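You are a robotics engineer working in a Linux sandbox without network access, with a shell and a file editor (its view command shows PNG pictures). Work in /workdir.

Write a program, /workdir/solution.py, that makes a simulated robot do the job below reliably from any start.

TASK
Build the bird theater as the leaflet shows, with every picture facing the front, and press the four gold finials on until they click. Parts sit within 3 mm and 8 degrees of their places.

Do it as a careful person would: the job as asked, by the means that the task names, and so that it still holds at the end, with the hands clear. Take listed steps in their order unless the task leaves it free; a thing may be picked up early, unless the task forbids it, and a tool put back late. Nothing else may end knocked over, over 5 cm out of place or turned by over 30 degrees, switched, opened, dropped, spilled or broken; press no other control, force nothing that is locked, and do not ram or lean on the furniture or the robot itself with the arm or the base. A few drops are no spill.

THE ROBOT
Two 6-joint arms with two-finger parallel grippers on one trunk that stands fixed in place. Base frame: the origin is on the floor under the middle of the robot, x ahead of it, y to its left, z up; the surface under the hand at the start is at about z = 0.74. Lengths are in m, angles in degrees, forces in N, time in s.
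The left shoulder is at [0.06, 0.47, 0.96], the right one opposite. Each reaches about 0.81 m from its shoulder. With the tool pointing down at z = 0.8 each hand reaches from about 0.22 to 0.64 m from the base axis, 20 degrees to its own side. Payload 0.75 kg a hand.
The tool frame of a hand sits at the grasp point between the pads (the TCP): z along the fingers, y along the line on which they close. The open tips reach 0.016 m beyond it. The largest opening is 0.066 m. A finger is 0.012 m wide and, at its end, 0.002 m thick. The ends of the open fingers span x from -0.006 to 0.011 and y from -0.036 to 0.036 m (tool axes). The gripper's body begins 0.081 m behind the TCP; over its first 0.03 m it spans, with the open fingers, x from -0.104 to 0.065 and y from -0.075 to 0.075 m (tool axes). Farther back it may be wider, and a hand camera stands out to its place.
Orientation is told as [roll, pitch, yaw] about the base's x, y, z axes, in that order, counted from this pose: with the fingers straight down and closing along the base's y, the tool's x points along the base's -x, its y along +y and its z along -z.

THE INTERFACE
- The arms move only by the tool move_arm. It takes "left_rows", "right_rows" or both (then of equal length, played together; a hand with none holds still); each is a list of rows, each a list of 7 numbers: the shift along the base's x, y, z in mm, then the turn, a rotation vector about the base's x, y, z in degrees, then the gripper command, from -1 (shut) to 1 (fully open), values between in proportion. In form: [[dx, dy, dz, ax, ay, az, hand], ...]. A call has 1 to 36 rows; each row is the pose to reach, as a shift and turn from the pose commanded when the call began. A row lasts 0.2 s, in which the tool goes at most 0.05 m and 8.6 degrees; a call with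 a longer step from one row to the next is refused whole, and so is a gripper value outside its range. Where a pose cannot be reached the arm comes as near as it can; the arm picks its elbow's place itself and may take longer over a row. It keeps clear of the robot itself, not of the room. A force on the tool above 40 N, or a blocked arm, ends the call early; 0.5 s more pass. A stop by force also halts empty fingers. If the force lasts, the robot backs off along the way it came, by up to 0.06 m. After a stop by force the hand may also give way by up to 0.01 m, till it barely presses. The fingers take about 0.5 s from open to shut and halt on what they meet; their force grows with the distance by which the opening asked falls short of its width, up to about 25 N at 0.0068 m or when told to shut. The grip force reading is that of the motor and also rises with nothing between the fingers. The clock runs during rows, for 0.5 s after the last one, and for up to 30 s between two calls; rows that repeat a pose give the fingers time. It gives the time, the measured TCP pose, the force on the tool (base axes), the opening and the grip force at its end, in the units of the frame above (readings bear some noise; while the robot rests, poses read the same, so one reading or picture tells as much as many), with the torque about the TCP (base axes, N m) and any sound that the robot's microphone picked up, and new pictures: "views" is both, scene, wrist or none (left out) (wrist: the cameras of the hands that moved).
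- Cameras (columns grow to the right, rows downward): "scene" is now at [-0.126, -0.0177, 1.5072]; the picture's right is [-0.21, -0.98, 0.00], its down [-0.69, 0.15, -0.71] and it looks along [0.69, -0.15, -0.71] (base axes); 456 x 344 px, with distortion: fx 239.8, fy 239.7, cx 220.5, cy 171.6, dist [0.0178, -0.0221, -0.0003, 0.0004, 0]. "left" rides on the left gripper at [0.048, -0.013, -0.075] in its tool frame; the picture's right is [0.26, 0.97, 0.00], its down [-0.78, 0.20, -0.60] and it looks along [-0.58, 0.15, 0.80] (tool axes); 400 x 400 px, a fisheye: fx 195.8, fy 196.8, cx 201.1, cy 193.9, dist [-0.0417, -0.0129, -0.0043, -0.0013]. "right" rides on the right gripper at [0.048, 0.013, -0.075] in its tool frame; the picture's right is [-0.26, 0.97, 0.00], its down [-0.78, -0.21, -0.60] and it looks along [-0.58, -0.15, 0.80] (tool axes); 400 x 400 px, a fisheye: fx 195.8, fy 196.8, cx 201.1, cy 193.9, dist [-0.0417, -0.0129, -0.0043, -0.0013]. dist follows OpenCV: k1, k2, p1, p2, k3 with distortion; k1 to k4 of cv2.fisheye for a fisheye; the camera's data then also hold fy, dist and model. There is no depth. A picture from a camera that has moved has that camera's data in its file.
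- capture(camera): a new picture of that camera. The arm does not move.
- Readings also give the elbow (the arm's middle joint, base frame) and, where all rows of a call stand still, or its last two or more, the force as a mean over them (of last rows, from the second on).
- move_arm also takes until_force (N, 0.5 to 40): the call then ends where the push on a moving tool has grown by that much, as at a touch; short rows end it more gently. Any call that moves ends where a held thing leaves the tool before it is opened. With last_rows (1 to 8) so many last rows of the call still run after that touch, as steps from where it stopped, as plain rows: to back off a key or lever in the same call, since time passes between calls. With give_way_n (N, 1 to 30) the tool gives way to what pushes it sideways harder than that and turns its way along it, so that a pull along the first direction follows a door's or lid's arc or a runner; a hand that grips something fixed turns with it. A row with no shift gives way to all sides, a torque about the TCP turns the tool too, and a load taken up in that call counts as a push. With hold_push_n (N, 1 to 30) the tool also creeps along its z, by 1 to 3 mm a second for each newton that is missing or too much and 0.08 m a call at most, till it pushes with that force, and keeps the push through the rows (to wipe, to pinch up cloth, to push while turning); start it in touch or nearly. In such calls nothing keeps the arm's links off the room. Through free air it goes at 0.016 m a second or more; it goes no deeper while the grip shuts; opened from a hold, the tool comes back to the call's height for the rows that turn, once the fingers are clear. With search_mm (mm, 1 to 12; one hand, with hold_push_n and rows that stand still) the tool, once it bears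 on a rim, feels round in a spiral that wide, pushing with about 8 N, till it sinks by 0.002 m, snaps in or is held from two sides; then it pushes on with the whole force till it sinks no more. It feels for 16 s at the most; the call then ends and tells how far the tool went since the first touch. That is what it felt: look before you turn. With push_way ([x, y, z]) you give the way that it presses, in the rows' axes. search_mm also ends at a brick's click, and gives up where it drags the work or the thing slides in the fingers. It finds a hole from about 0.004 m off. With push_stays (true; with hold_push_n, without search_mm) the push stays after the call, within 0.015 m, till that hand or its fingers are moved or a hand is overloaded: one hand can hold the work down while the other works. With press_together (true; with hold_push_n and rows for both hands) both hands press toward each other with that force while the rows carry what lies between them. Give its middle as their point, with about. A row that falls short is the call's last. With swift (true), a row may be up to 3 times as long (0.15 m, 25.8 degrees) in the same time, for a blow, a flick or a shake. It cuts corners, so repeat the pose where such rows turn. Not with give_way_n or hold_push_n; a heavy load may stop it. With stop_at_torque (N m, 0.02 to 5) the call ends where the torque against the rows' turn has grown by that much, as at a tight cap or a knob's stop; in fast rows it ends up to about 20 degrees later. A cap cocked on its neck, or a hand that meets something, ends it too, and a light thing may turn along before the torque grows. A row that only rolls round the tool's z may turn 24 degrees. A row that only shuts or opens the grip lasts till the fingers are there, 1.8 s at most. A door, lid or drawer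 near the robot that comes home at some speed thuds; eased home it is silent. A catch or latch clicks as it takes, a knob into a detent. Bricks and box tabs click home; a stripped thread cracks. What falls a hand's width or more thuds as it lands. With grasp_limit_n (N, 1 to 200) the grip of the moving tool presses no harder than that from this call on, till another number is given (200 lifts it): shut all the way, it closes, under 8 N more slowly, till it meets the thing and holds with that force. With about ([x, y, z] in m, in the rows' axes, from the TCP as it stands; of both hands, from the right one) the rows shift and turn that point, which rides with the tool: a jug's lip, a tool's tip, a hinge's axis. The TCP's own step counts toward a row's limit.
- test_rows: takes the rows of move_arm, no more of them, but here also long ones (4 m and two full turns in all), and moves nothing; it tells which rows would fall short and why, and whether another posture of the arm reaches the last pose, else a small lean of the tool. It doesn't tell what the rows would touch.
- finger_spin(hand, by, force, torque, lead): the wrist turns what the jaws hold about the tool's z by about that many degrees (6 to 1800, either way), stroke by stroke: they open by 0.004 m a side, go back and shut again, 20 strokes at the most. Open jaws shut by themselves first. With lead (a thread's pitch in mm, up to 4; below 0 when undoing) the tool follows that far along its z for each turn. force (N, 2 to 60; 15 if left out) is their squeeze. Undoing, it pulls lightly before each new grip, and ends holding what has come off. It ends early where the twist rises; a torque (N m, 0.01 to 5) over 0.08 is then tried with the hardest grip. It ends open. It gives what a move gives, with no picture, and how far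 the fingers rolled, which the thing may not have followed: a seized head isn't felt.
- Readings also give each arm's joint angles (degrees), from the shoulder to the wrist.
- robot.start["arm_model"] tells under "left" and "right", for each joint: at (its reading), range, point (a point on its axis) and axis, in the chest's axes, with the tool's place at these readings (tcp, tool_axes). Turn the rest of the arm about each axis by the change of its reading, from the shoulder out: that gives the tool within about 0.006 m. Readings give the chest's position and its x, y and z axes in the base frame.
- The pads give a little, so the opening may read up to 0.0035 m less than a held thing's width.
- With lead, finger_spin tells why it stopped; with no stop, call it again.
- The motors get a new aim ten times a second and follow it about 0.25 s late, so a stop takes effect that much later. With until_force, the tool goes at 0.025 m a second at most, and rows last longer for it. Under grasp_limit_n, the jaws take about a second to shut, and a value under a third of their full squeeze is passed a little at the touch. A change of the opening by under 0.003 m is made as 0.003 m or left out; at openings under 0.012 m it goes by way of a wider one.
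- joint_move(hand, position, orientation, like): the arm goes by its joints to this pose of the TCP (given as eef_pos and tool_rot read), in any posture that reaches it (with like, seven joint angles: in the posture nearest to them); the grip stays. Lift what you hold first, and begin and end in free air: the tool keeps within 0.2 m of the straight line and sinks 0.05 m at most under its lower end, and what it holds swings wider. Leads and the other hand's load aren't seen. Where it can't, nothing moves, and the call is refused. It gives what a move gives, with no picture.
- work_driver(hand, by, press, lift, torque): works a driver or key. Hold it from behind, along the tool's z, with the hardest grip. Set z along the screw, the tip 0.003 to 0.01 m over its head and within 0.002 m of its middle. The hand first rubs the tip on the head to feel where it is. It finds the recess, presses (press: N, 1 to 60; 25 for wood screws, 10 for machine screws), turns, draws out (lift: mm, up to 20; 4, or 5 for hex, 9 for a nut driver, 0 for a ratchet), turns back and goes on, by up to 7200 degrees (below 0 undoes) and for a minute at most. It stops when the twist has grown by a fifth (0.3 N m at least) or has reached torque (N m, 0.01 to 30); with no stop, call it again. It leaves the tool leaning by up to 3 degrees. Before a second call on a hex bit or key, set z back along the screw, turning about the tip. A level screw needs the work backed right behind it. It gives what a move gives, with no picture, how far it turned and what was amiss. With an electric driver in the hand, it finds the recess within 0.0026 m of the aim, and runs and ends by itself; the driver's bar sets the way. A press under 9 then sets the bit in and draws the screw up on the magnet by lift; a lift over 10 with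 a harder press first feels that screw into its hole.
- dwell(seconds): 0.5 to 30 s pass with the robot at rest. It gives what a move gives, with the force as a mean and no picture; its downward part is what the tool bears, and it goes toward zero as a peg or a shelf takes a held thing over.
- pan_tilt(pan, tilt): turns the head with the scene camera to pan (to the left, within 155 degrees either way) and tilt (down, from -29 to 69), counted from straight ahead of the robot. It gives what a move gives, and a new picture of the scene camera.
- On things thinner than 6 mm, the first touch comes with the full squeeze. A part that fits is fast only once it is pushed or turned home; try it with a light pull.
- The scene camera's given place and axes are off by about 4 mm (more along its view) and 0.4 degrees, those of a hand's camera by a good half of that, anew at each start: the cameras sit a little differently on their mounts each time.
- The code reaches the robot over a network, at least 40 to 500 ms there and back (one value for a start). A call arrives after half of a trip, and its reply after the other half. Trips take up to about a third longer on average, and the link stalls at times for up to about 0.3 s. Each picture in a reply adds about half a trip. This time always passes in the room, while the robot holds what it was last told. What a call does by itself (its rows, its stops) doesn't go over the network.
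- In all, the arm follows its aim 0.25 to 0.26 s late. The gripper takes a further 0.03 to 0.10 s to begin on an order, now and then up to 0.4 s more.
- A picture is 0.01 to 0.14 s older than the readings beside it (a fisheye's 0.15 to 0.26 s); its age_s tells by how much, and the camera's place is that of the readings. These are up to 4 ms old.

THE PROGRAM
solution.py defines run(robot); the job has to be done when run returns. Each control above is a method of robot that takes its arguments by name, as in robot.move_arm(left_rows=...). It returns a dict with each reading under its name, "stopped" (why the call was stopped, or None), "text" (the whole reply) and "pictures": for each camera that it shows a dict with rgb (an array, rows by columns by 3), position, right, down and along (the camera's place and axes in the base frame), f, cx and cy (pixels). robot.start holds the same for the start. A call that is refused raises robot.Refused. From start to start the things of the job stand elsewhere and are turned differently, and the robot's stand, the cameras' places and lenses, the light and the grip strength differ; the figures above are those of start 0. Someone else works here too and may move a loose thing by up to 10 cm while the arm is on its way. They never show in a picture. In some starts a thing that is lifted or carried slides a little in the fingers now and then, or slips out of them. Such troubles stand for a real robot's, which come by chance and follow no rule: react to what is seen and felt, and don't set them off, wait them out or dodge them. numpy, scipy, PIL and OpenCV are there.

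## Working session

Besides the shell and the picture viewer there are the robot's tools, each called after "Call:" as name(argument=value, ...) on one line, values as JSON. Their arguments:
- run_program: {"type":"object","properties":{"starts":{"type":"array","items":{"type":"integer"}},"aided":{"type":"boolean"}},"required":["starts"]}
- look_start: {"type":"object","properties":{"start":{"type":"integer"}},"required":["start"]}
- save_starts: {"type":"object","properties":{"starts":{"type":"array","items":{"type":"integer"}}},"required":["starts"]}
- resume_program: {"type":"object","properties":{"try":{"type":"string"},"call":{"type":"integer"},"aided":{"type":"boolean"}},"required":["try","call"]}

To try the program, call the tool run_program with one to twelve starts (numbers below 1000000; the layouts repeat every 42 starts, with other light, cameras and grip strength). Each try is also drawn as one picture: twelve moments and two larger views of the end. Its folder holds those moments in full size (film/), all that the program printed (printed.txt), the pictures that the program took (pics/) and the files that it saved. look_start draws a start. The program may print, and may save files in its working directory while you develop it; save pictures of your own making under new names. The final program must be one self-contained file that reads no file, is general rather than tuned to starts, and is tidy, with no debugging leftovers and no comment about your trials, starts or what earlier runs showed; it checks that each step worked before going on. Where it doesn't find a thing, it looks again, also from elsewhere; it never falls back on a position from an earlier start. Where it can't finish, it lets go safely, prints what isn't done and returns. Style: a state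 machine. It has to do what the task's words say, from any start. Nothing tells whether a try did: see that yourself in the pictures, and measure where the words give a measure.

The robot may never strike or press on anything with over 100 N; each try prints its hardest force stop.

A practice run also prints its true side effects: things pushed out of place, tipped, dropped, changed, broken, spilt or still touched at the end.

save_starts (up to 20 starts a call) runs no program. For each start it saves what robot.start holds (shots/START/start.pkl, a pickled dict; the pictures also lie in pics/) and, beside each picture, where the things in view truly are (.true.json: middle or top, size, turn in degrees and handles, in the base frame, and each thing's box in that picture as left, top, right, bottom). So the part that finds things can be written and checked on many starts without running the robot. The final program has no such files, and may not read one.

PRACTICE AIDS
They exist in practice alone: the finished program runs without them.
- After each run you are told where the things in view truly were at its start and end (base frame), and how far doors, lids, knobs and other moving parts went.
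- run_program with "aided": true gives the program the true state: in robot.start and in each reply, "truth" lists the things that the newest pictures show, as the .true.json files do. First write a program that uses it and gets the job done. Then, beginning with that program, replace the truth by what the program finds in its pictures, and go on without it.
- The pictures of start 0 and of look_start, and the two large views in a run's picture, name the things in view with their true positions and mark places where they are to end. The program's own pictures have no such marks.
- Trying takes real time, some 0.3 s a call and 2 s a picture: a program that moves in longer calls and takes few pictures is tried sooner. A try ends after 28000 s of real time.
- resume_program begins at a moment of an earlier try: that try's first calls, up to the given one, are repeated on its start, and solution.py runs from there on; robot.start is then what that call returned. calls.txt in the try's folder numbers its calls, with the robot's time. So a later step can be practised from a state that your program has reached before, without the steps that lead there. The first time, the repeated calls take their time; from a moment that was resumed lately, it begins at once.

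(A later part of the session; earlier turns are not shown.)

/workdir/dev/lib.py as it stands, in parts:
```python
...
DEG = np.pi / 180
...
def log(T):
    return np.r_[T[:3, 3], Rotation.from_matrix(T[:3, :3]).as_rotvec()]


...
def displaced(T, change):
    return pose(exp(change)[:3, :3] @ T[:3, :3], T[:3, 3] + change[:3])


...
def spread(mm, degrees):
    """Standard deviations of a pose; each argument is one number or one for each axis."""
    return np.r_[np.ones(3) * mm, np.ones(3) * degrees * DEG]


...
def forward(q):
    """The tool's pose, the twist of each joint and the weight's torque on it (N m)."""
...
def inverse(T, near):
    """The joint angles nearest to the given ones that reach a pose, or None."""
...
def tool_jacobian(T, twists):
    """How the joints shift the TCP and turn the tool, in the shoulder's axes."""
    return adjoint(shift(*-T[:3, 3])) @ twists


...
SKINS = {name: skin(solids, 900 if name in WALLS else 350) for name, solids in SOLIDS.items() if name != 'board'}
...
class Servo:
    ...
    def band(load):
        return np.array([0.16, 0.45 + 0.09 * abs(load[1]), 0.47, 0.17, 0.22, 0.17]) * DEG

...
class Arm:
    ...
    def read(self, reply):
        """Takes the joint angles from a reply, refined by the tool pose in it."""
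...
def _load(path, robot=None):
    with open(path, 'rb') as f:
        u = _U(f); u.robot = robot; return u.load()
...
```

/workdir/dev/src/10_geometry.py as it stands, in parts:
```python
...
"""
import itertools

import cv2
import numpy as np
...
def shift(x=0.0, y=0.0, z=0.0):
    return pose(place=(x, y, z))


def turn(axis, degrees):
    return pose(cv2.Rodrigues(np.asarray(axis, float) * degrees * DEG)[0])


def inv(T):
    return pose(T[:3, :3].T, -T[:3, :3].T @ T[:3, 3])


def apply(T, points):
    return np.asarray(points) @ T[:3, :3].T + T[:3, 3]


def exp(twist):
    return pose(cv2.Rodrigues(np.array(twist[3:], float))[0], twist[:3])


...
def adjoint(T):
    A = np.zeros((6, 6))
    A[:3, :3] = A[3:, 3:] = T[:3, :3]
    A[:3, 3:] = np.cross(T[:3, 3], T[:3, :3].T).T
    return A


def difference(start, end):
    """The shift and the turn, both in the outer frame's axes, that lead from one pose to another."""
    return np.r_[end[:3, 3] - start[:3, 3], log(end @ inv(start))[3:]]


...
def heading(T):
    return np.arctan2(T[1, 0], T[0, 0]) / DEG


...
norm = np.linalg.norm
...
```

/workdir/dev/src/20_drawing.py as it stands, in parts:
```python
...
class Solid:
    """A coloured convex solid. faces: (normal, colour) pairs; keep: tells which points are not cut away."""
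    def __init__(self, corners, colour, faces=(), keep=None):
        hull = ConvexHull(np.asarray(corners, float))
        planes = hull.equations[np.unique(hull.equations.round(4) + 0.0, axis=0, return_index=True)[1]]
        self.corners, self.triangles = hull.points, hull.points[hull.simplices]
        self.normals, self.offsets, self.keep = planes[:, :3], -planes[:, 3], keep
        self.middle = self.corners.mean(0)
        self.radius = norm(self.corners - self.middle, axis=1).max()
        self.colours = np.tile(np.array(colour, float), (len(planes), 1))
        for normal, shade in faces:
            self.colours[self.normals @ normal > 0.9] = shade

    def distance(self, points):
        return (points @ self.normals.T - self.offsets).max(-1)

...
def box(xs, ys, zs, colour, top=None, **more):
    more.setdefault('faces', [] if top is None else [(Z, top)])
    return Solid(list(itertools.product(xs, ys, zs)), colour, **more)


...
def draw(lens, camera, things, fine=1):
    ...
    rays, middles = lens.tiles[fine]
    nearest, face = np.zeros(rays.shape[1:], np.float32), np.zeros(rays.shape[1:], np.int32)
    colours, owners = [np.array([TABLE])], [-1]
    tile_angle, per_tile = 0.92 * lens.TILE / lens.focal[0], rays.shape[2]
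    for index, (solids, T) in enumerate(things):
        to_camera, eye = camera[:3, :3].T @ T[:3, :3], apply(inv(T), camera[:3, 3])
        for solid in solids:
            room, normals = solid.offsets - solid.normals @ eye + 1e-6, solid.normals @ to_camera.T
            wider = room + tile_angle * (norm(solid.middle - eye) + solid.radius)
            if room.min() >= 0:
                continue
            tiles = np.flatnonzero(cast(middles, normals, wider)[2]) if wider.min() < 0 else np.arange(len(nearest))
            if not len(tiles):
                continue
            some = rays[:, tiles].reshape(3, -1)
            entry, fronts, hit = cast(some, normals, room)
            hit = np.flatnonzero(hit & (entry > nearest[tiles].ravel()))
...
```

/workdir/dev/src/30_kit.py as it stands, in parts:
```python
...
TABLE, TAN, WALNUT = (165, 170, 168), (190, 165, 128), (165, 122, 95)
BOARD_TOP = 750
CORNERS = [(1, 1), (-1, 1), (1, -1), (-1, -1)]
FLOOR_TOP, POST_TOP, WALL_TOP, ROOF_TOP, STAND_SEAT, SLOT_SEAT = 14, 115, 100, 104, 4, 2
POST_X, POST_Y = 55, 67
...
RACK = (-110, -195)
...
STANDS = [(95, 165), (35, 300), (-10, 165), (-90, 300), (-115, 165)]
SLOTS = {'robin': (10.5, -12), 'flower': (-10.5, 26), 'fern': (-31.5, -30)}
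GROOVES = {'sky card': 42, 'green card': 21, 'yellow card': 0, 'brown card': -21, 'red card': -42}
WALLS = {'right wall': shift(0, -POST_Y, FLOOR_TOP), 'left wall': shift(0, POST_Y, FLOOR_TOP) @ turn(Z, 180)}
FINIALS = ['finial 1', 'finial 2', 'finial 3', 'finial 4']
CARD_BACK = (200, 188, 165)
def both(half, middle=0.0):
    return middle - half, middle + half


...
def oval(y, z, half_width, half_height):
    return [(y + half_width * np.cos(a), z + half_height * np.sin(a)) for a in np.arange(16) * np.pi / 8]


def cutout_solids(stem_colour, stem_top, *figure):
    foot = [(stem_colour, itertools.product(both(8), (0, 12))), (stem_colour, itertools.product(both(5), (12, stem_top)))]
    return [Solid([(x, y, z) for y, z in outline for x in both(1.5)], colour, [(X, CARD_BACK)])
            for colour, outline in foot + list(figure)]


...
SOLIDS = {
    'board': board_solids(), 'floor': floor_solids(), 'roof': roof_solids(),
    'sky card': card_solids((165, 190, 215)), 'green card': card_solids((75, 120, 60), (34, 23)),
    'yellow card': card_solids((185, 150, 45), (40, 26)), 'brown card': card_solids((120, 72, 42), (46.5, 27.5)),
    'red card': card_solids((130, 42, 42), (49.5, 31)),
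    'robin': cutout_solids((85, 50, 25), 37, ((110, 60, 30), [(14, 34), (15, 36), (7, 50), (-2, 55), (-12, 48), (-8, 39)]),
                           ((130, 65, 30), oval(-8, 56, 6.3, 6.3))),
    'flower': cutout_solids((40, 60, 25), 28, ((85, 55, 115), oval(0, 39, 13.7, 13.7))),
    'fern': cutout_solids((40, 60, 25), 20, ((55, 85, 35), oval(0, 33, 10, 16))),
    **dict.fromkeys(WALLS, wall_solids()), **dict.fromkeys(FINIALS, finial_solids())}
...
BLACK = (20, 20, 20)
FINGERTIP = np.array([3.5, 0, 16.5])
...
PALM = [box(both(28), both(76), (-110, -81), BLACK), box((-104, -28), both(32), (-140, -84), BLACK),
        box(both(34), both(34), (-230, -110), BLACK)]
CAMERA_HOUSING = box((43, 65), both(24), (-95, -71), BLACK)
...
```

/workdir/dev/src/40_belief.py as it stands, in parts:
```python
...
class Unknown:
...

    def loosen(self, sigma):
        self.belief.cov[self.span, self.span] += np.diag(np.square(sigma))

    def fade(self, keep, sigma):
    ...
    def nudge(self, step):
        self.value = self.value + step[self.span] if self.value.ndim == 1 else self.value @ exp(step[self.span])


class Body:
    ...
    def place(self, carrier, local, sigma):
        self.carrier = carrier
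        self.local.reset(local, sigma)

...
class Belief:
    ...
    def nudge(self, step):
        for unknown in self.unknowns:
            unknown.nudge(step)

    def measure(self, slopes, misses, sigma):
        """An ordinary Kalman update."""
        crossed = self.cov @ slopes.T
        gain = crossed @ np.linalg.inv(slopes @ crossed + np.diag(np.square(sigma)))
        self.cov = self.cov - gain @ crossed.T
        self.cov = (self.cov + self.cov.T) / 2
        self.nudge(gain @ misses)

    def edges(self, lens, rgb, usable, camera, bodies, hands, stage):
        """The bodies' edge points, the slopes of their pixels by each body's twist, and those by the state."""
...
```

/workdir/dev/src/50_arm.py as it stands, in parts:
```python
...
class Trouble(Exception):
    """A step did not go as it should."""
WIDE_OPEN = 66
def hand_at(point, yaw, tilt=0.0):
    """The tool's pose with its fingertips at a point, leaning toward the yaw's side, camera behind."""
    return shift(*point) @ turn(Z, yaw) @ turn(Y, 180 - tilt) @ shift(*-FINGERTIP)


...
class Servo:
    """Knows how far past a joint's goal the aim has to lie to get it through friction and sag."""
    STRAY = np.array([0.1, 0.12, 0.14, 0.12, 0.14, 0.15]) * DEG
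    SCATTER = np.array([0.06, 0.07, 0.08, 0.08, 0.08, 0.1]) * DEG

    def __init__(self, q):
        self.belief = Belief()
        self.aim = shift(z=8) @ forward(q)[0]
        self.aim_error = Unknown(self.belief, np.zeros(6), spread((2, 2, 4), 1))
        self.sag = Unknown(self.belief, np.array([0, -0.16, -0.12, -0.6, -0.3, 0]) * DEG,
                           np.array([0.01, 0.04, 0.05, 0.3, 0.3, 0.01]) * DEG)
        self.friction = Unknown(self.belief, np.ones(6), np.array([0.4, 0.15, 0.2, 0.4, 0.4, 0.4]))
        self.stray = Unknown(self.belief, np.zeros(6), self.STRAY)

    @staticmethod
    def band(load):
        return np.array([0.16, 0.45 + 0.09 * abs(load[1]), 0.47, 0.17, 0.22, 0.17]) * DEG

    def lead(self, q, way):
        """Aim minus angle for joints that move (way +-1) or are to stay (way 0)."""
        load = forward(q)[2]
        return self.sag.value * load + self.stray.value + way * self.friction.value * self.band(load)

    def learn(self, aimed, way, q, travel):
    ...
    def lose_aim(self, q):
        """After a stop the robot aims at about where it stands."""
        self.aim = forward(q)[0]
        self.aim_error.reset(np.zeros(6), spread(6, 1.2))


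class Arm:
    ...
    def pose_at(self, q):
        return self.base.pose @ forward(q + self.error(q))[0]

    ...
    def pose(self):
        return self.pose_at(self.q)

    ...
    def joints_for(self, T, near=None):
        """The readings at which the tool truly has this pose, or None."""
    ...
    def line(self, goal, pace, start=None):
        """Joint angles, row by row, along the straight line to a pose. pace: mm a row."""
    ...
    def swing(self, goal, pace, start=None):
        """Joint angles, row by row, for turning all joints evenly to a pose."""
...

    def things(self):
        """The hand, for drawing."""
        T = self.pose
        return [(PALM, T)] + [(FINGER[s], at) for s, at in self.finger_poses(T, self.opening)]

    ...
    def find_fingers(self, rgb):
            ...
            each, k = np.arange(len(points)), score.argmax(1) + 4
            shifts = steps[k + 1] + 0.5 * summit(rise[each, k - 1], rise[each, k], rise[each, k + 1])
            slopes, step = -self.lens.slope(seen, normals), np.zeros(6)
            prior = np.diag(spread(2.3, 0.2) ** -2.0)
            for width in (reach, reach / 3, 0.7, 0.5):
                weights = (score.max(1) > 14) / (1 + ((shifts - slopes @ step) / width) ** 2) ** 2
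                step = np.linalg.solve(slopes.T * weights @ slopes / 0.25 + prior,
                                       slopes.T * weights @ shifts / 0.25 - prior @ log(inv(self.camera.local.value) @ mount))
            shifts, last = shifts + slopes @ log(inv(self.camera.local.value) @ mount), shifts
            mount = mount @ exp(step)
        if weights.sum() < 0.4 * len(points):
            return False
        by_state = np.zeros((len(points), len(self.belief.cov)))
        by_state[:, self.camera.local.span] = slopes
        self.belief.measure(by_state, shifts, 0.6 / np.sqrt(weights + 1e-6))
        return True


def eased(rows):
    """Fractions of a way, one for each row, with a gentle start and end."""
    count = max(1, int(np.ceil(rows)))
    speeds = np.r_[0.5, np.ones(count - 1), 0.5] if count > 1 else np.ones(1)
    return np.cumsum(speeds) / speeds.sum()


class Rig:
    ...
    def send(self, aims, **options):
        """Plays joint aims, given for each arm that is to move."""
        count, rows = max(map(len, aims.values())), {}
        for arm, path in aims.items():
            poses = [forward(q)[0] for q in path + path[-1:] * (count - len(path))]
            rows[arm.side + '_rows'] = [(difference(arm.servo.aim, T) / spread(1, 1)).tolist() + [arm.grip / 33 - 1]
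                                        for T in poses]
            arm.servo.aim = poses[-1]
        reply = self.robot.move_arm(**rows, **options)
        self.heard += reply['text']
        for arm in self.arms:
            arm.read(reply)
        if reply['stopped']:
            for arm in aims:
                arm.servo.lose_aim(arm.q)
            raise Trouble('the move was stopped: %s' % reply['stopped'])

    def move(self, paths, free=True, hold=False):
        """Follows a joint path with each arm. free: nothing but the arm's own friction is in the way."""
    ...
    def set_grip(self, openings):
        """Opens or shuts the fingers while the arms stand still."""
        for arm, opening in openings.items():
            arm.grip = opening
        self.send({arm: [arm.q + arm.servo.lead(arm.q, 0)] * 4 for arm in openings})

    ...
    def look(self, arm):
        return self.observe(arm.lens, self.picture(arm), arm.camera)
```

View /workdir/w/a.png

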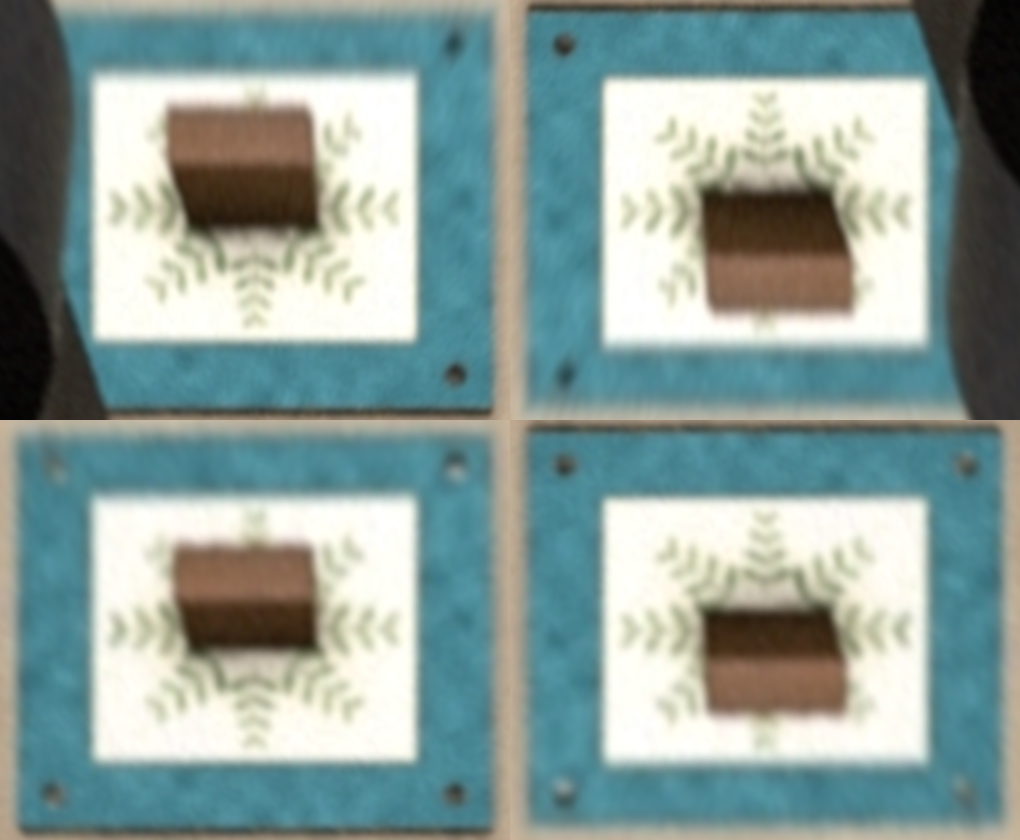

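```bash
cd /workdir/dev; cat > t11.py <<'E'
from lib import *
from lib import _load
import pickle
w=_load('/workdir/runs/013_start0/snap/hover_46.pkl')
for run in ('016_start0','017_start0'):
    arm=w.right; aim=arm.servo.aim.copy(); D=[];Tq=[]
    for n,k,kw,r in pickle.load(open('/workdir/runs/%s/log.pkl'%run,'rb')):
        if k!='move_arm' or 'right_rows' not in kw: continue
        if 'search_mm' in kw: break
        aim=displaced(aim,np.array(kw['right_rows'][-1][:6])*spread(1,1)); arm.read(r)
        u=inverse(aim,arm.q); T,tw,load=forward(arm.q); J=tool_jacobian(T,tw)
        F=np.r_[np.array(r['right_ft_force'])*1e-3,r['right_moment']]
        D.append((u-arm.q)/DEG); Tq.append(J.T@F)
    D=np.array(D);Tq=np.array(Tq)
    for j in range(6):
        A=np.c_[D[:,j],np.ones(len(D))]; c=np.linalg.lstsq(A,Tq[:,j],rcond=None)[0]
        print(run,j,'Nm/deg %.3f off %.2f'%tuple(c),'res %.3f'%np.std(A@c-Tq[:,j]),'range',np.ptp(D[:,j]).round(2),np.ptp(Tq[:,j]).round(2))
print(arm.q/DEG,arm.servo.band(load)/DEG*arm.servo.friction.value,load)
E
python3 t11.py
```

```text
016_start0 0 Nm/deg -1.020 off -0.03 res 0.262 range 0.26 1.26
016_start0 1 Nm/deg -3.080 off -4.06 res 1.108 range 2.19 9.64
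016_start0 2 Nm/deg -4.519 off -1.39 res 1.193 range 1.17 7.62
016_start0 3 Nm/deg -0.022 off -0.01 res 0.096 range 0.55 0.51
016_start0 4 Nm/deg -1.408 off -0.24 res 0.538 range 1.12 2.97
016_start0 5 Nm/deg -0.007 off 0.00 res 0.020 range 0.74 0.1
017_start0 0 Nm/deg -0.651 off -0.03 res 0.260 range 0.51 1.29
017_start0 1 Nm/deg 0.072 off 0.13 res 0.806 range 2.13 4.17
017_start0 2 Nm/deg -3.344 off -1.71 res 1.087 range 1.8 5.36
017_start0 3 Nm/deg -0.145 off -0.01 res 0.091 range 0.79 0.5
017_start0 4 Nm/deg 1.356 off 0.14 res 0.897 range 1.08 3.53
017_start0 5 Nm/deg -0.025 off 0.00 res 0.022 range 1.12 0.12
[ 50.36  39.86  76.68  -1.41  62.29 -39.7 ] [0.1  1.14 0.49 0.13 0.25 0.11] [0.   8.16 3.37 0.01 0.01 0.  ]
```

```bash
cd /workdir/dev
python3 - <<'E'
import re
def sub(f,a,b,n=1):
    s=open(f).read(); assert s.count(a)>=1,(f,a); open(f,'w').write(s.replace(a,b) if n==0 else s.replace(a,b,n))
f='src/40_belief.py'
sub(f,'''    def loosen(self, sigma):
        self.belief.cov[self.span, self.span] += np.diag(np.square(sigma))
''','''    def loosen(self, sigma, frame=np.eye(4)):
        """Adds doubt; for a pose it may be given in another frame that rides on it."""
        root = adjoint(frame) * sigma
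        self.belief.cov[self.span, self.span] += root @ root.T
''')
sub(f,'''    def measure(self, slopes, misses, sigma):
        """An ordinary Kalman update."""
        crossed = self.cov @ slopes.T
        gain = crossed @ np.linalg.inv(slopes @ crossed + np.diag(np.square(sigma)))
        self.cov = self.cov - gain @ crossed.T
        self.cov = (self.cov + self.cov.T) / 2
        self.nudge(gain @ misses)
''','''    def measure(self, slopes, misses, sigma):
        """An ordinary Kalman update, which gives little weight to a wild measurement."""
        crossed = self.cov @ slopes.T
        weights = np.linalg.inv(slopes @ crossed + np.diag(np.square(sigma)))
        gain = crossed @ weights / max(1, misses @ weights @ misses / (10 * len(misses)))
        self.cov = self.cov - gain @ crossed.T
        self.cov = (self.cov + self.cov.T) / 2
        self.nudge(gain @ misses)
''')
f='src/50_arm.py'
sub(f,'''        if reply['stopped']:
            for arm in aims:
                arm.servo.lose_aim(arm.q)
            raise Trouble('the move was stopped: %s' % reply['stopped'])
''','''        cut_short = [arm for arm in aims if reply['stopped'] or arm.side + ' hand out of reach' in reply['text']]
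        for arm in cut_short:
            arm.servo.lose_aim(arm.q)
        if cut_short:
            raise Trouble(reply['stopped'] or 'an arm fell short')
''')
sub(f,'''    @staticmethod
    def band(load):''','''    def bearing(self, q, newtons):
        """The aim at which the tool, standing on something, pushes straight down with that force."""
        give = -newtons / 1000 * tool_jacobian(*forward(q)[:2])[2] / self.STIFFNESS
        return q + give + self.lead(q, np.clip(give / (0.3 * DEG), -1, 1))

    @staticmethod
    def band(load):''')
sub(f,'''    SCATTER = np.array([0.06, 0.07, 0.08, 0.08, 0.08, 0.1]) * DEG
''','''    SCATTER = np.array([0.06, 0.07, 0.08, 0.08, 0.08, 0.1]) * DEG
    STIFFNESS = np.array([43, 265, 227, 10.4, 37, 10.4])
''')
sub(f,'''            shifts, last = shifts + slopes @ log(inv(self.camera.local.value) @ mount), shifts
            mount = mount @ exp(step)
''','''            shifts += slopes @ log(inv(self.camera.local.value) @ mount)
            mount = mount @ exp(step)
''')
f='src/30_kit.py'
sub(f,'''    return [Solid([(x, y, z) for y, z in outline for x in both(1.5)], colour, [(X, CARD_BACK)])
            for colour, outline in foot + list(figure)]''','''    return [Solid([(x, y, z) for y, z in outline for x in both(1.5)], rim, [(X, CARD_BACK), (-X, colour)])
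            for colour, outline in foot + list(figure)]''')
sub(f,'def cutout_solids(stem_colour, stem_top, *figure):','def cutout_solids(rim, stem_colour, stem_top, *figure):')
sub(f,"""    'robin': cutout_solids((85, 50, 25), 37, ((110, 60, 30), [(14, 34), (15, 36), (7, 50), (-2, 55), (-12, 48), (-8, 39)]),
                           ((130, 65, 30), oval(-8, 56, 6.3, 6.3))),
    'flower': cutout_solids((40, 60, 25), 28,""","""    'robin': cutout_solids((130, 85, 50), (85, 50, 25), 37, ((130, 65, 30), oval(-8, 56, 6.3, 6.3)),
                           ((110, 60, 30), [(14, 34), (15, 36), (7, 50), (-2, 55), (-12, 48), (-8, 39)])),
    'flower': cutout_solids((75, 110, 60), (40, 60, 25), 28,""")
sub(f,"'fern': cutout_solids((40, 60, 25), 20,","'fern': cutout_solids((75, 110, 60), (40, 60, 25), 20,")
E
cat > src/55_jobs.py <<'E'
# ---------------------------------------------------------------------------------------------
# How each part is held and where it goes
# ---------------------------------------------------------------------------------------------
Grasp = namedtuple('Grasp', 'tool width opening cost')     # tool: the tool's pose in the part's frame
Step = namedtuple('Step', 'name goal entry')               # entry: the height over its goal at which it engages


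def grasps(point, yaws, tilts, width, opening, depth=0.0, cost=0.0):
    return [Grasp(hand_at(point, yaw, tilt) @ shift(z=depth), width, opening, cost + (tilt / 40) ** 2)
            for yaw in yaws for tilt in tilts]


GRASPS = {
    'robin': grasps((0, 0, 42), (90, -90), (0, 15, 30), 3, 20),
    'flower': grasps((0, 0, 38), (90, -90), (0, 15, 30), 3, 20),
    'fern': grasps((0, 0, 33), (90, -90), (0, 15, 30), 3, 20),
    'roof': grasps((0, 0, 8), [90], (0, 15, 30), 17, 42) + grasps((0, 0, 8), [0], (0, 15, 30), 44, 64, cost=0.5),
    **dict.fromkeys(WALLS, grasps((0, 1, 66), (0, 180), (0, 15, -15, 30, -30), 16, 38)),
    **dict.fromkeys(GROOVES, grasps((0, 0, 75.5), (90, -90), (0, 15, 25, 35), 2, 24)),
    **dict.fromkeys(FINIALS, grasps((0, 0, 9), [0], (0, 15, -15, 30, -30, 45, -45, 60, -60), 16.5, 32, depth=3))}

ALIKE = {**dict.fromkeys(GRASPS, [np.eye(4)]), 'roof': [np.eye(4), turn(Z, 180)],
         **dict.fromkeys(FINIALS, [turn(Z, yaw) for yaw in range(0, 360, 30)])}

LEAFLET = ([Step(name, shift(*SLOTS[name], SLOT_SEAT), FLOOR_TOP - SLOT_SEAT) for name in ('flower', 'fern', 'robin')]
           + [Step(name, goal, POST_TOP - FLOOR_TOP) for name, goal in WALLS.items()]
           + [Step(name, shift(x, 0, FLOOR_TOP), WALL_TOP - FLOOR_TOP) for name, x in GROOVES.items()]
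           + [Step('roof', shift(z=WALL_TOP), POST_TOP - WALL_TOP)]
           + [Step(name, shift(a * POST_X, b * POST_Y, ROOF_TOP), POST_TOP - ROOF_TOP)
              for name, (a, b) in zip(FINIALS, CORNERS)])


E
cat > src/60_skills.py <<'E'
# ---------------------------------------------------------------------------------------------
# Moving about the board
# ---------------------------------------------------------------------------------------------
CRUISE_HEIGHT = BOARD_TOP + POST_TOP + 25
FINE = 1 / spread((1, 1, 3), 1.5)
TABLE_AND_STAND = [box((200, 1200), both(900), (700, BOARD_TOP - 10), TABLE), box((-300, 215), both(700), (700, 836), BLACK)]
BEHIND_BOARD = [Solid([(x + 0.35 * z, y, z) for x in (185, 400) for y in both(300) for z in (-10, 300)], TABLE)]


def gap(points, things, limit=15.0):
    """The least distance, up to a limit, between points and things."""
    low, high = points.min(0), points.max(0)
    for solids, T in things:
        middles = apply(T, [solid.middle for solid in solids])
        outside = norm(middles - np.clip(middles, low, high), axis=1)
        near = [solid for solid, far in zip(solids, outside) if far < solid.radius + limit]
        local = apply(inv(T), points) if near else None
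        for solid in near:
            close = local[(np.abs(local - solid.centre) < solid.half + limit).all(1)]
            limit = min(limit, solid.distance(close).min(initial=limit))
    return limit


def crowding(distance):
    return np.inf if distance < 2 else max(0, 8 - distance) / 6


class Worker(Rig):
    """Ways of moving about the board and of taking, aligning and releasing parts."""

    def __init__(self, robot):
        super().__init__(robot)
        self.board = self.floor = self.home = None

    def other(self, arm):
        return self.left if arm is self.right else self.right

    def outline(self, arm, T):
        """Points all over a hand and what it holds."""
        points = arm.points(T, max(arm.opening, arm.grip))
        if arm.held:
            points = np.vstack([points, apply(T @ arm.held.local.value, SKINS[arm.held.name][0])])
        return points

    def things(self, *spared):
        """What stands on the board."""
        return [(SOLIDS[name], body.pose) for name, body in self.bodies.items()
                if body not in spared and not isinstance(body.carrier, Arm)]

    def room(self):
        return [(TABLE_AND_STAND, np.eye(4)), (BEHIND_BOARD, self.home)]

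    def aloft(self, arm, T):
        return shift(z=max(0, CRUISE_HEIGHT - self.outline(arm, T)[:, 2].min())) @ T

    def route(self, arm, goal):
        """Up, across above everything on the board, and down to the goal."""
        path = arm.line(self.aloft(arm, arm.pose), 20)
        for q in arm.swing(self.aloft(arm, goal), 28 if arm.held else 38, path[-1]):
            raised = arm.joints_for(self.aloft(arm, arm.pose_at(q)), q)
            path.append(q if raised is None else raised)
        return path + arm.line(goal, 20, path[-1])

    def hands_meet(self, paths):
        count = max(map(len, paths.values()))
        for row in list(range(0, count, 2)) + [count]:
            left, right = [arm.pose_at(paths[arm][:row + 1][-1]) if arm in paths else arm.pose for arm in self.arms]
            if gap(self.outline(self.left, left), self.right.things(right), 25) < 25:
                return True
        return False

    def travel(self, goals):
        """Takes arms to their goals; if the hands would meet on the way, they step aside first."""
        paths = {arm: self.route(arm, goal) for arm, goal in goals.items()}
        if self.hands_meet(paths):
            for arm in self.arms:
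                if not arm.held and (arm not in goals or len(goals) == 2):
                    self.move({arm: self.route(arm, self.aside(arm))})
            paths = {arm: self.route(arm, goal) for arm, goal in goals.items()}
        self.move(paths)

    @staticmethod
    def aside(arm):
        return hand_at((340, arm.sign * 430, 1000), 0)

    def go(self, arm, goal, pace=12, **options):
        self.move({arm: arm.line(goal, pace)}, **options)

    def strain(self, arm, T, rise=0.0):
        """How awkward a pose, and the way up from it, is for an arm."""
        q, top = arm.joints_for(T), arm.joints_for(shift(z=rise) @ T)
        if q is None or top is None:
            return np.inf
        q = np.array([q, top]) / DEG
        elbow, wrist = q[:, 2].min(), q[:, 4].min()
        if elbow < 33 or wrist < 15 or np.abs(q[:, 3]).max() > 100 or np.abs(q[:, 5]).max() > 160 or q[:, 4].max() > 117:
            return np.inf
        return (max(0, 70 - elbow) / 25) ** 2 + (max(0, 35 - wrist) / 20) ** 2 + (q[0, 5] / 250) ** 2

    def watch(self, arm, busy):
        """A pose from which a hand's camera sees the theater, clear of where the other hand will be."""
        others = [thing for T in busy for thing in self.other(arm).things(T)]
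        for x, y, z, yaw, tilt in ((-150, 50, 95, 15, 50), (-160, 100, 135, 30, 45), (-120, 190, 160, 55, 40)):
            T = self.board.pose @ hand_at((x, arm.sign * y, z), -arm.sign * yaw, tilt)
            points = arm.points(T, WIDE_OPEN)
            if self.strain(arm, T, 50) < np.inf and gap(points, self.things() + self.room()) > 10 and gap(points, others, 30) >= 30:
                return T
        return self.aside(arm)

    # --- the board ---
    def station(self, arm):
        """Where the board should lie for an arm to work on the theater."""
        x = self.home[0, 3]
        x = min(x, max(400, x - (70 if x < 510 else 135)))
        return shift(x, 45 if arm is self.left else -110 - 1.1 * max(0, x - 400), BOARD_TOP)

    def handle(self, arm, goal):
        """Where a hand best takes the board: at the cutouts' rack or at a card stand."""
        if arm is self.right:
            options = [Grasp(hand_at((RACK[0], RACK[1] + y, 4), 90), 26, 44, abs(y) / 100) for y in (0, -60, 60, -30, 30)]
        else:
            options = [Grasp(hand_at((*STANDS[k], 8), -90), 18, 38, cost) for cost, k in enumerate((3, 4, 1, 2))]
        held = [self.bodies[name] for name in (*SLOTS, *GROOVES) if name in self.bodies]
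        costs = [grasp.cost + self.strain(arm, self.board.pose @ grasp.tool, 130) + self.strain(arm, goal @ grasp.tool, 130)
                 + crowding(gap(arm.points(self.board.pose @ grasp.tool, grasp.opening), self.things(*held)))
                 for grasp in options]
        if min(costs) == np.inf:
            raise Trouble('the board cannot be taken hold of')
        return options[np.argmin(costs)]

    def slide_board(self, goal):
        """Slides the board over the table with both hands. Pushed away, its front is raised a little,
        since its feet may hang over the table's edge."""
        handles = {arm: self.handle(arm, goal) for arm in self.arms}
        for arm, handle in handles.items():
            arm.grip = handle.opening
        self.travel({arm: self.board.pose @ shift(z=100) @ handle.tool for arm, handle in handles.items()})
        for height in (25, 0):
            for arm in self.arms:
                self.look(arm)
            self.move({arm: arm.line(self.board.pose @ shift(z=height) @ handle.tool, 15) for arm, handle in handles.items()})
        self.set_grip(dict.fromkeys(self.arms, 0))
        try:
            if any(abs(arm.opening - handle.width + 1) > 4 for arm, handle in handles.items()):
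                raise Trouble('the board is not in both hands')
            self.drag(goal, 10 if goal[0, 3] > self.board.pose[0, 3] + 30 else 0)
        finally:
            self.set_grip({arm: handle.opening for arm, handle in handles.items()})
            self.move({arm: arm.line(shift(z=100) @ arm.pose, 15) for arm in self.arms})
        for arm in self.arms:
            self.look(arm)

    def drag(self, goal, lift):
        start = self.board.pose
        start = shift(*start[:3, 3]) @ turn(Z, heading(start))
        held = {arm: inv(start) @ arm.pose for arm in self.arms}
        change = difference(start, goal) * [1, 1, 0, 0, 0, 1]
        up = [shift(z=z) for z in np.linspace(0, lift, 4)]
        way = [T @ start for T in up] + [up[-1] @ displaced(start, part * change) for part in eased(norm(change[:2]) / 6)]
        way += [T @ displaced(start, change) for T in up[::-1]]
        paths = {arm: [arm.joints_for(T @ held[arm], arm.q) for T in way] for arm in self.arms}
        if any(q is None for path in paths.values() for q in path):
            raise Trouble('the board cannot be taken that far')
        try:
            self.move(paths, free=False)
        finally:
            now, then = [np.array([T[:2, 3] for T in poses]) for poses in ([arm.pose for arm in held], held.values())]
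            turned = turn(Z, (np.arctan2(*(now[0] - now[1])[::-1]) - np.arctan2(*(then[0] - then[1])[::-1])) / DEG)
            self.board.place(None, shift(*(now.mean(0) - turned[:2, :2] @ then.mean(0)), BOARD_TOP) @ turned,
                             spread((4, 4, 1), (0.1, 0.5, 0.8)))
            for name in self.bodies:
                self.unsettle(name, 2)

    def unsettle(self, name, amount=1.0):
        """Allows for what a jolt does to a thing."""
        body = self.bodies[name]
        if name == 'board' or isinstance(body.carrier, Arm):
            return
        if name in SLOTS or name in GROOVES:
            body.local.loosen(amount * spread((0.2, 0.3, 0.05), (0.1, 0.8, 0.3)))
        elif name == 'floor' or body.carrier is self.floor:
            body.local.loosen(amount * spread((0.15, 0.15, 0.02), (0.03, 0.03, 0.1)))
        else:
            body.local.loosen(amount * spread((1, 1, 0.05), (0.05, 0.05, 1)), pose(body.local.value[:3, :3].T))

    # --- the parts ---
    def options(self, arm, name, T, grasp, opening, rise, board, crowd):
        """The cost and the turn of the best of a part's like poses for a grasp, were the board at a given place."""
        best = np.inf, None
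        moved = board @ inv(self.board.pose)
        costs = [self.strain(arm, moved @ T @ alike @ grasp.tool, rise) for alike in ALIKE[name]]
        for k in np.argsort(costs):
            if costs[k] >= best[0]:
                break
            tool = T @ ALIKE[name][k] @ grasp.tool
            key = tool.round(1).tobytes(), opening
            if key not in crowd:
                crowd[key] = crowding(gap(arm.points(tool, opening), self.things(self.bodies[name])))
            cost = costs[k] + crowd[key] + crowding(gap(arm.points(moved @ tool, opening), self.room()) - 3)
            best = min(best, (cost, ALIKE[name][k]), key=lambda option: option[0])
        return best

    def plan(self, name, goal, boards):
        """The cheapest way to take a part to a goal: cost, place of the board, arm, grasp, the part's turn."""
        part, best, crowd = self.bodies[name], (np.inf, None, None, None, None), {}
        for (board, toll), arm, grasp in itertools.product(boards, self.arms, GRASPS[name]):
            if toll + grasp.cost >= best[0]:
                continue
            cost, turned = self.options(arm, name, part.pose, grasp, grasp.opening, CRUISE_HEIGHT - BOARD_TOP, board, crowd)
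            cost += toll + grasp.cost
            if cost < best[0]:
                cost += self.options(arm, name, goal, grasp, grasp.width + 12, CRUISE_HEIGHT - goal[2, 3], board, crowd)[0]
                best = min(best, (cost, board, arm, grasp, turned), key=lambda plan: plan[0])
        return best

    def loosen_hold(self, arm, amount):
        """Allows for a part's sliding and turning between the fingertips."""
        arm.held.local.loosen(amount * spread((1, 0.1, 1), (0.4, 1.6, 0.3)), inv(arm.held.local.value) @ shift(*FINGERTIP))

    def take(self, arm, part, grasp):
        """Shuts the fingers on a part."""
        self.set_grip({arm: 0})
        if not grasp.width - max(1.6, 0.2 * grasp.width) < arm.opening < grasp.width + 1.5:
            raise Trouble('the %s is not between the fingers' % part.name)
        off = log(inv(arm.pose) @ part.pose @ grasp.tool) * [1, 0, 1, 0, 1, 0]
        part.place(arm, exp(off) @ inv(grasp.tool), spread(0.2, 0.6))
        arm.held = part
        self.loosen_hold(arm, 0.8)

    def guide(self, arm, goal, offsets, **options):
        """Leads the held part through places counted from its goal. Gives its height over the goal."""
        path = [arm.joints_for(goal @ shift(*offset) @ inv(arm.held.local.value), arm.q) for offset in offsets]
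        if any(q is None for q in path):
            raise Trouble('the %s arm cannot reach there' % arm.side)
        self.move({arm: path}, free=False, **options)
        return (inv(goal) @ arm.held.pose)[2, 3]

    def lower(self, arm, goal, height, pace, **options):
        now = (inv(goal) @ arm.held.pose)[2, 3]
        return self.guide(arm, goal, [(0, 0, now + part * (height - now)) for part in eased(abs(height - now) / pace)], **options)

    def wiggle(self, arm, goal, height, size):
        """Rubs the held part lightly to and fro, so that it finds its way in."""
        u = np.linspace(0, 1, 32)[1:]
        swell = np.minimum(1, np.minimum(4 * u, 8 * (1 - u)))
        offsets = zip(size * swell * np.sin(8 * np.pi * u), 0.8 * size * np.sin(2 * np.pi * u), height + 0 * u)
        return self.guide(arm, goal, offsets, hold=True)

    def let_go(self, arm, opening, carrier):
        """Opens the fingers and draws them straight up."""
        part = arm.held
        part.place(carrier, inv(carrier.pose) @ part.pose, spread(1, 1.5))
        arm.held = None
        self.set_grip({arm: opening})
        self.go(arm, shift(z=45) @ arm.pose, 9)


E
python3 - <<'E'
def sub(f,a,b,n=1):
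    s=open(f).read(); assert s.count(a)>=1,(f,a); open(f,'w').write(s.replace(a,b) if n==0 else s.replace(a,b,n))
sub('src/10_geometry.py','import itertools\n','import itertools\nfrom collections import namedtuple\n')
sub('src/20_drawing.py','''        self.middle = self.corners.mean(0)
''','''        self.middle, self.half = (self.corners.max(0) + self.corners.min(0)) / 2, np.ptp(self.corners, axis=0) / 2
''')
sub('src/60_skills.py','solid.centre','solid.middle')
sub('src/50_arm.py','''    def things(self):
        """The hand, for drawing."""
        T = self.pose
        return [(PALM, T)] +''','''    def things(self, T=None):
        """The solids of the hand."""
        T = self.pose if T is None else T
        return [(PALM + [CAMERA_HOUSING], T)] +''')
E
grep -n "room.min() >= 0" -B3 -A3 src/20_drawing.py
```

```text
116-        for solid in solids:
117-            room, normals = solid.offsets - solid.normals @ eye + 1e-6, solid.normals @ to_camera.T
118-            wider = room + tile_angle * (norm(solid.middle - eye) + solid.radius)
119:            if room.min() >= 0:
120-                continue
121-            tiles = np.flatnonzero(cast(middles, normals, wider)[2]) if wider.min() < 0 else np.arange(len(nearest))
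122-            if not len(tiles):
```

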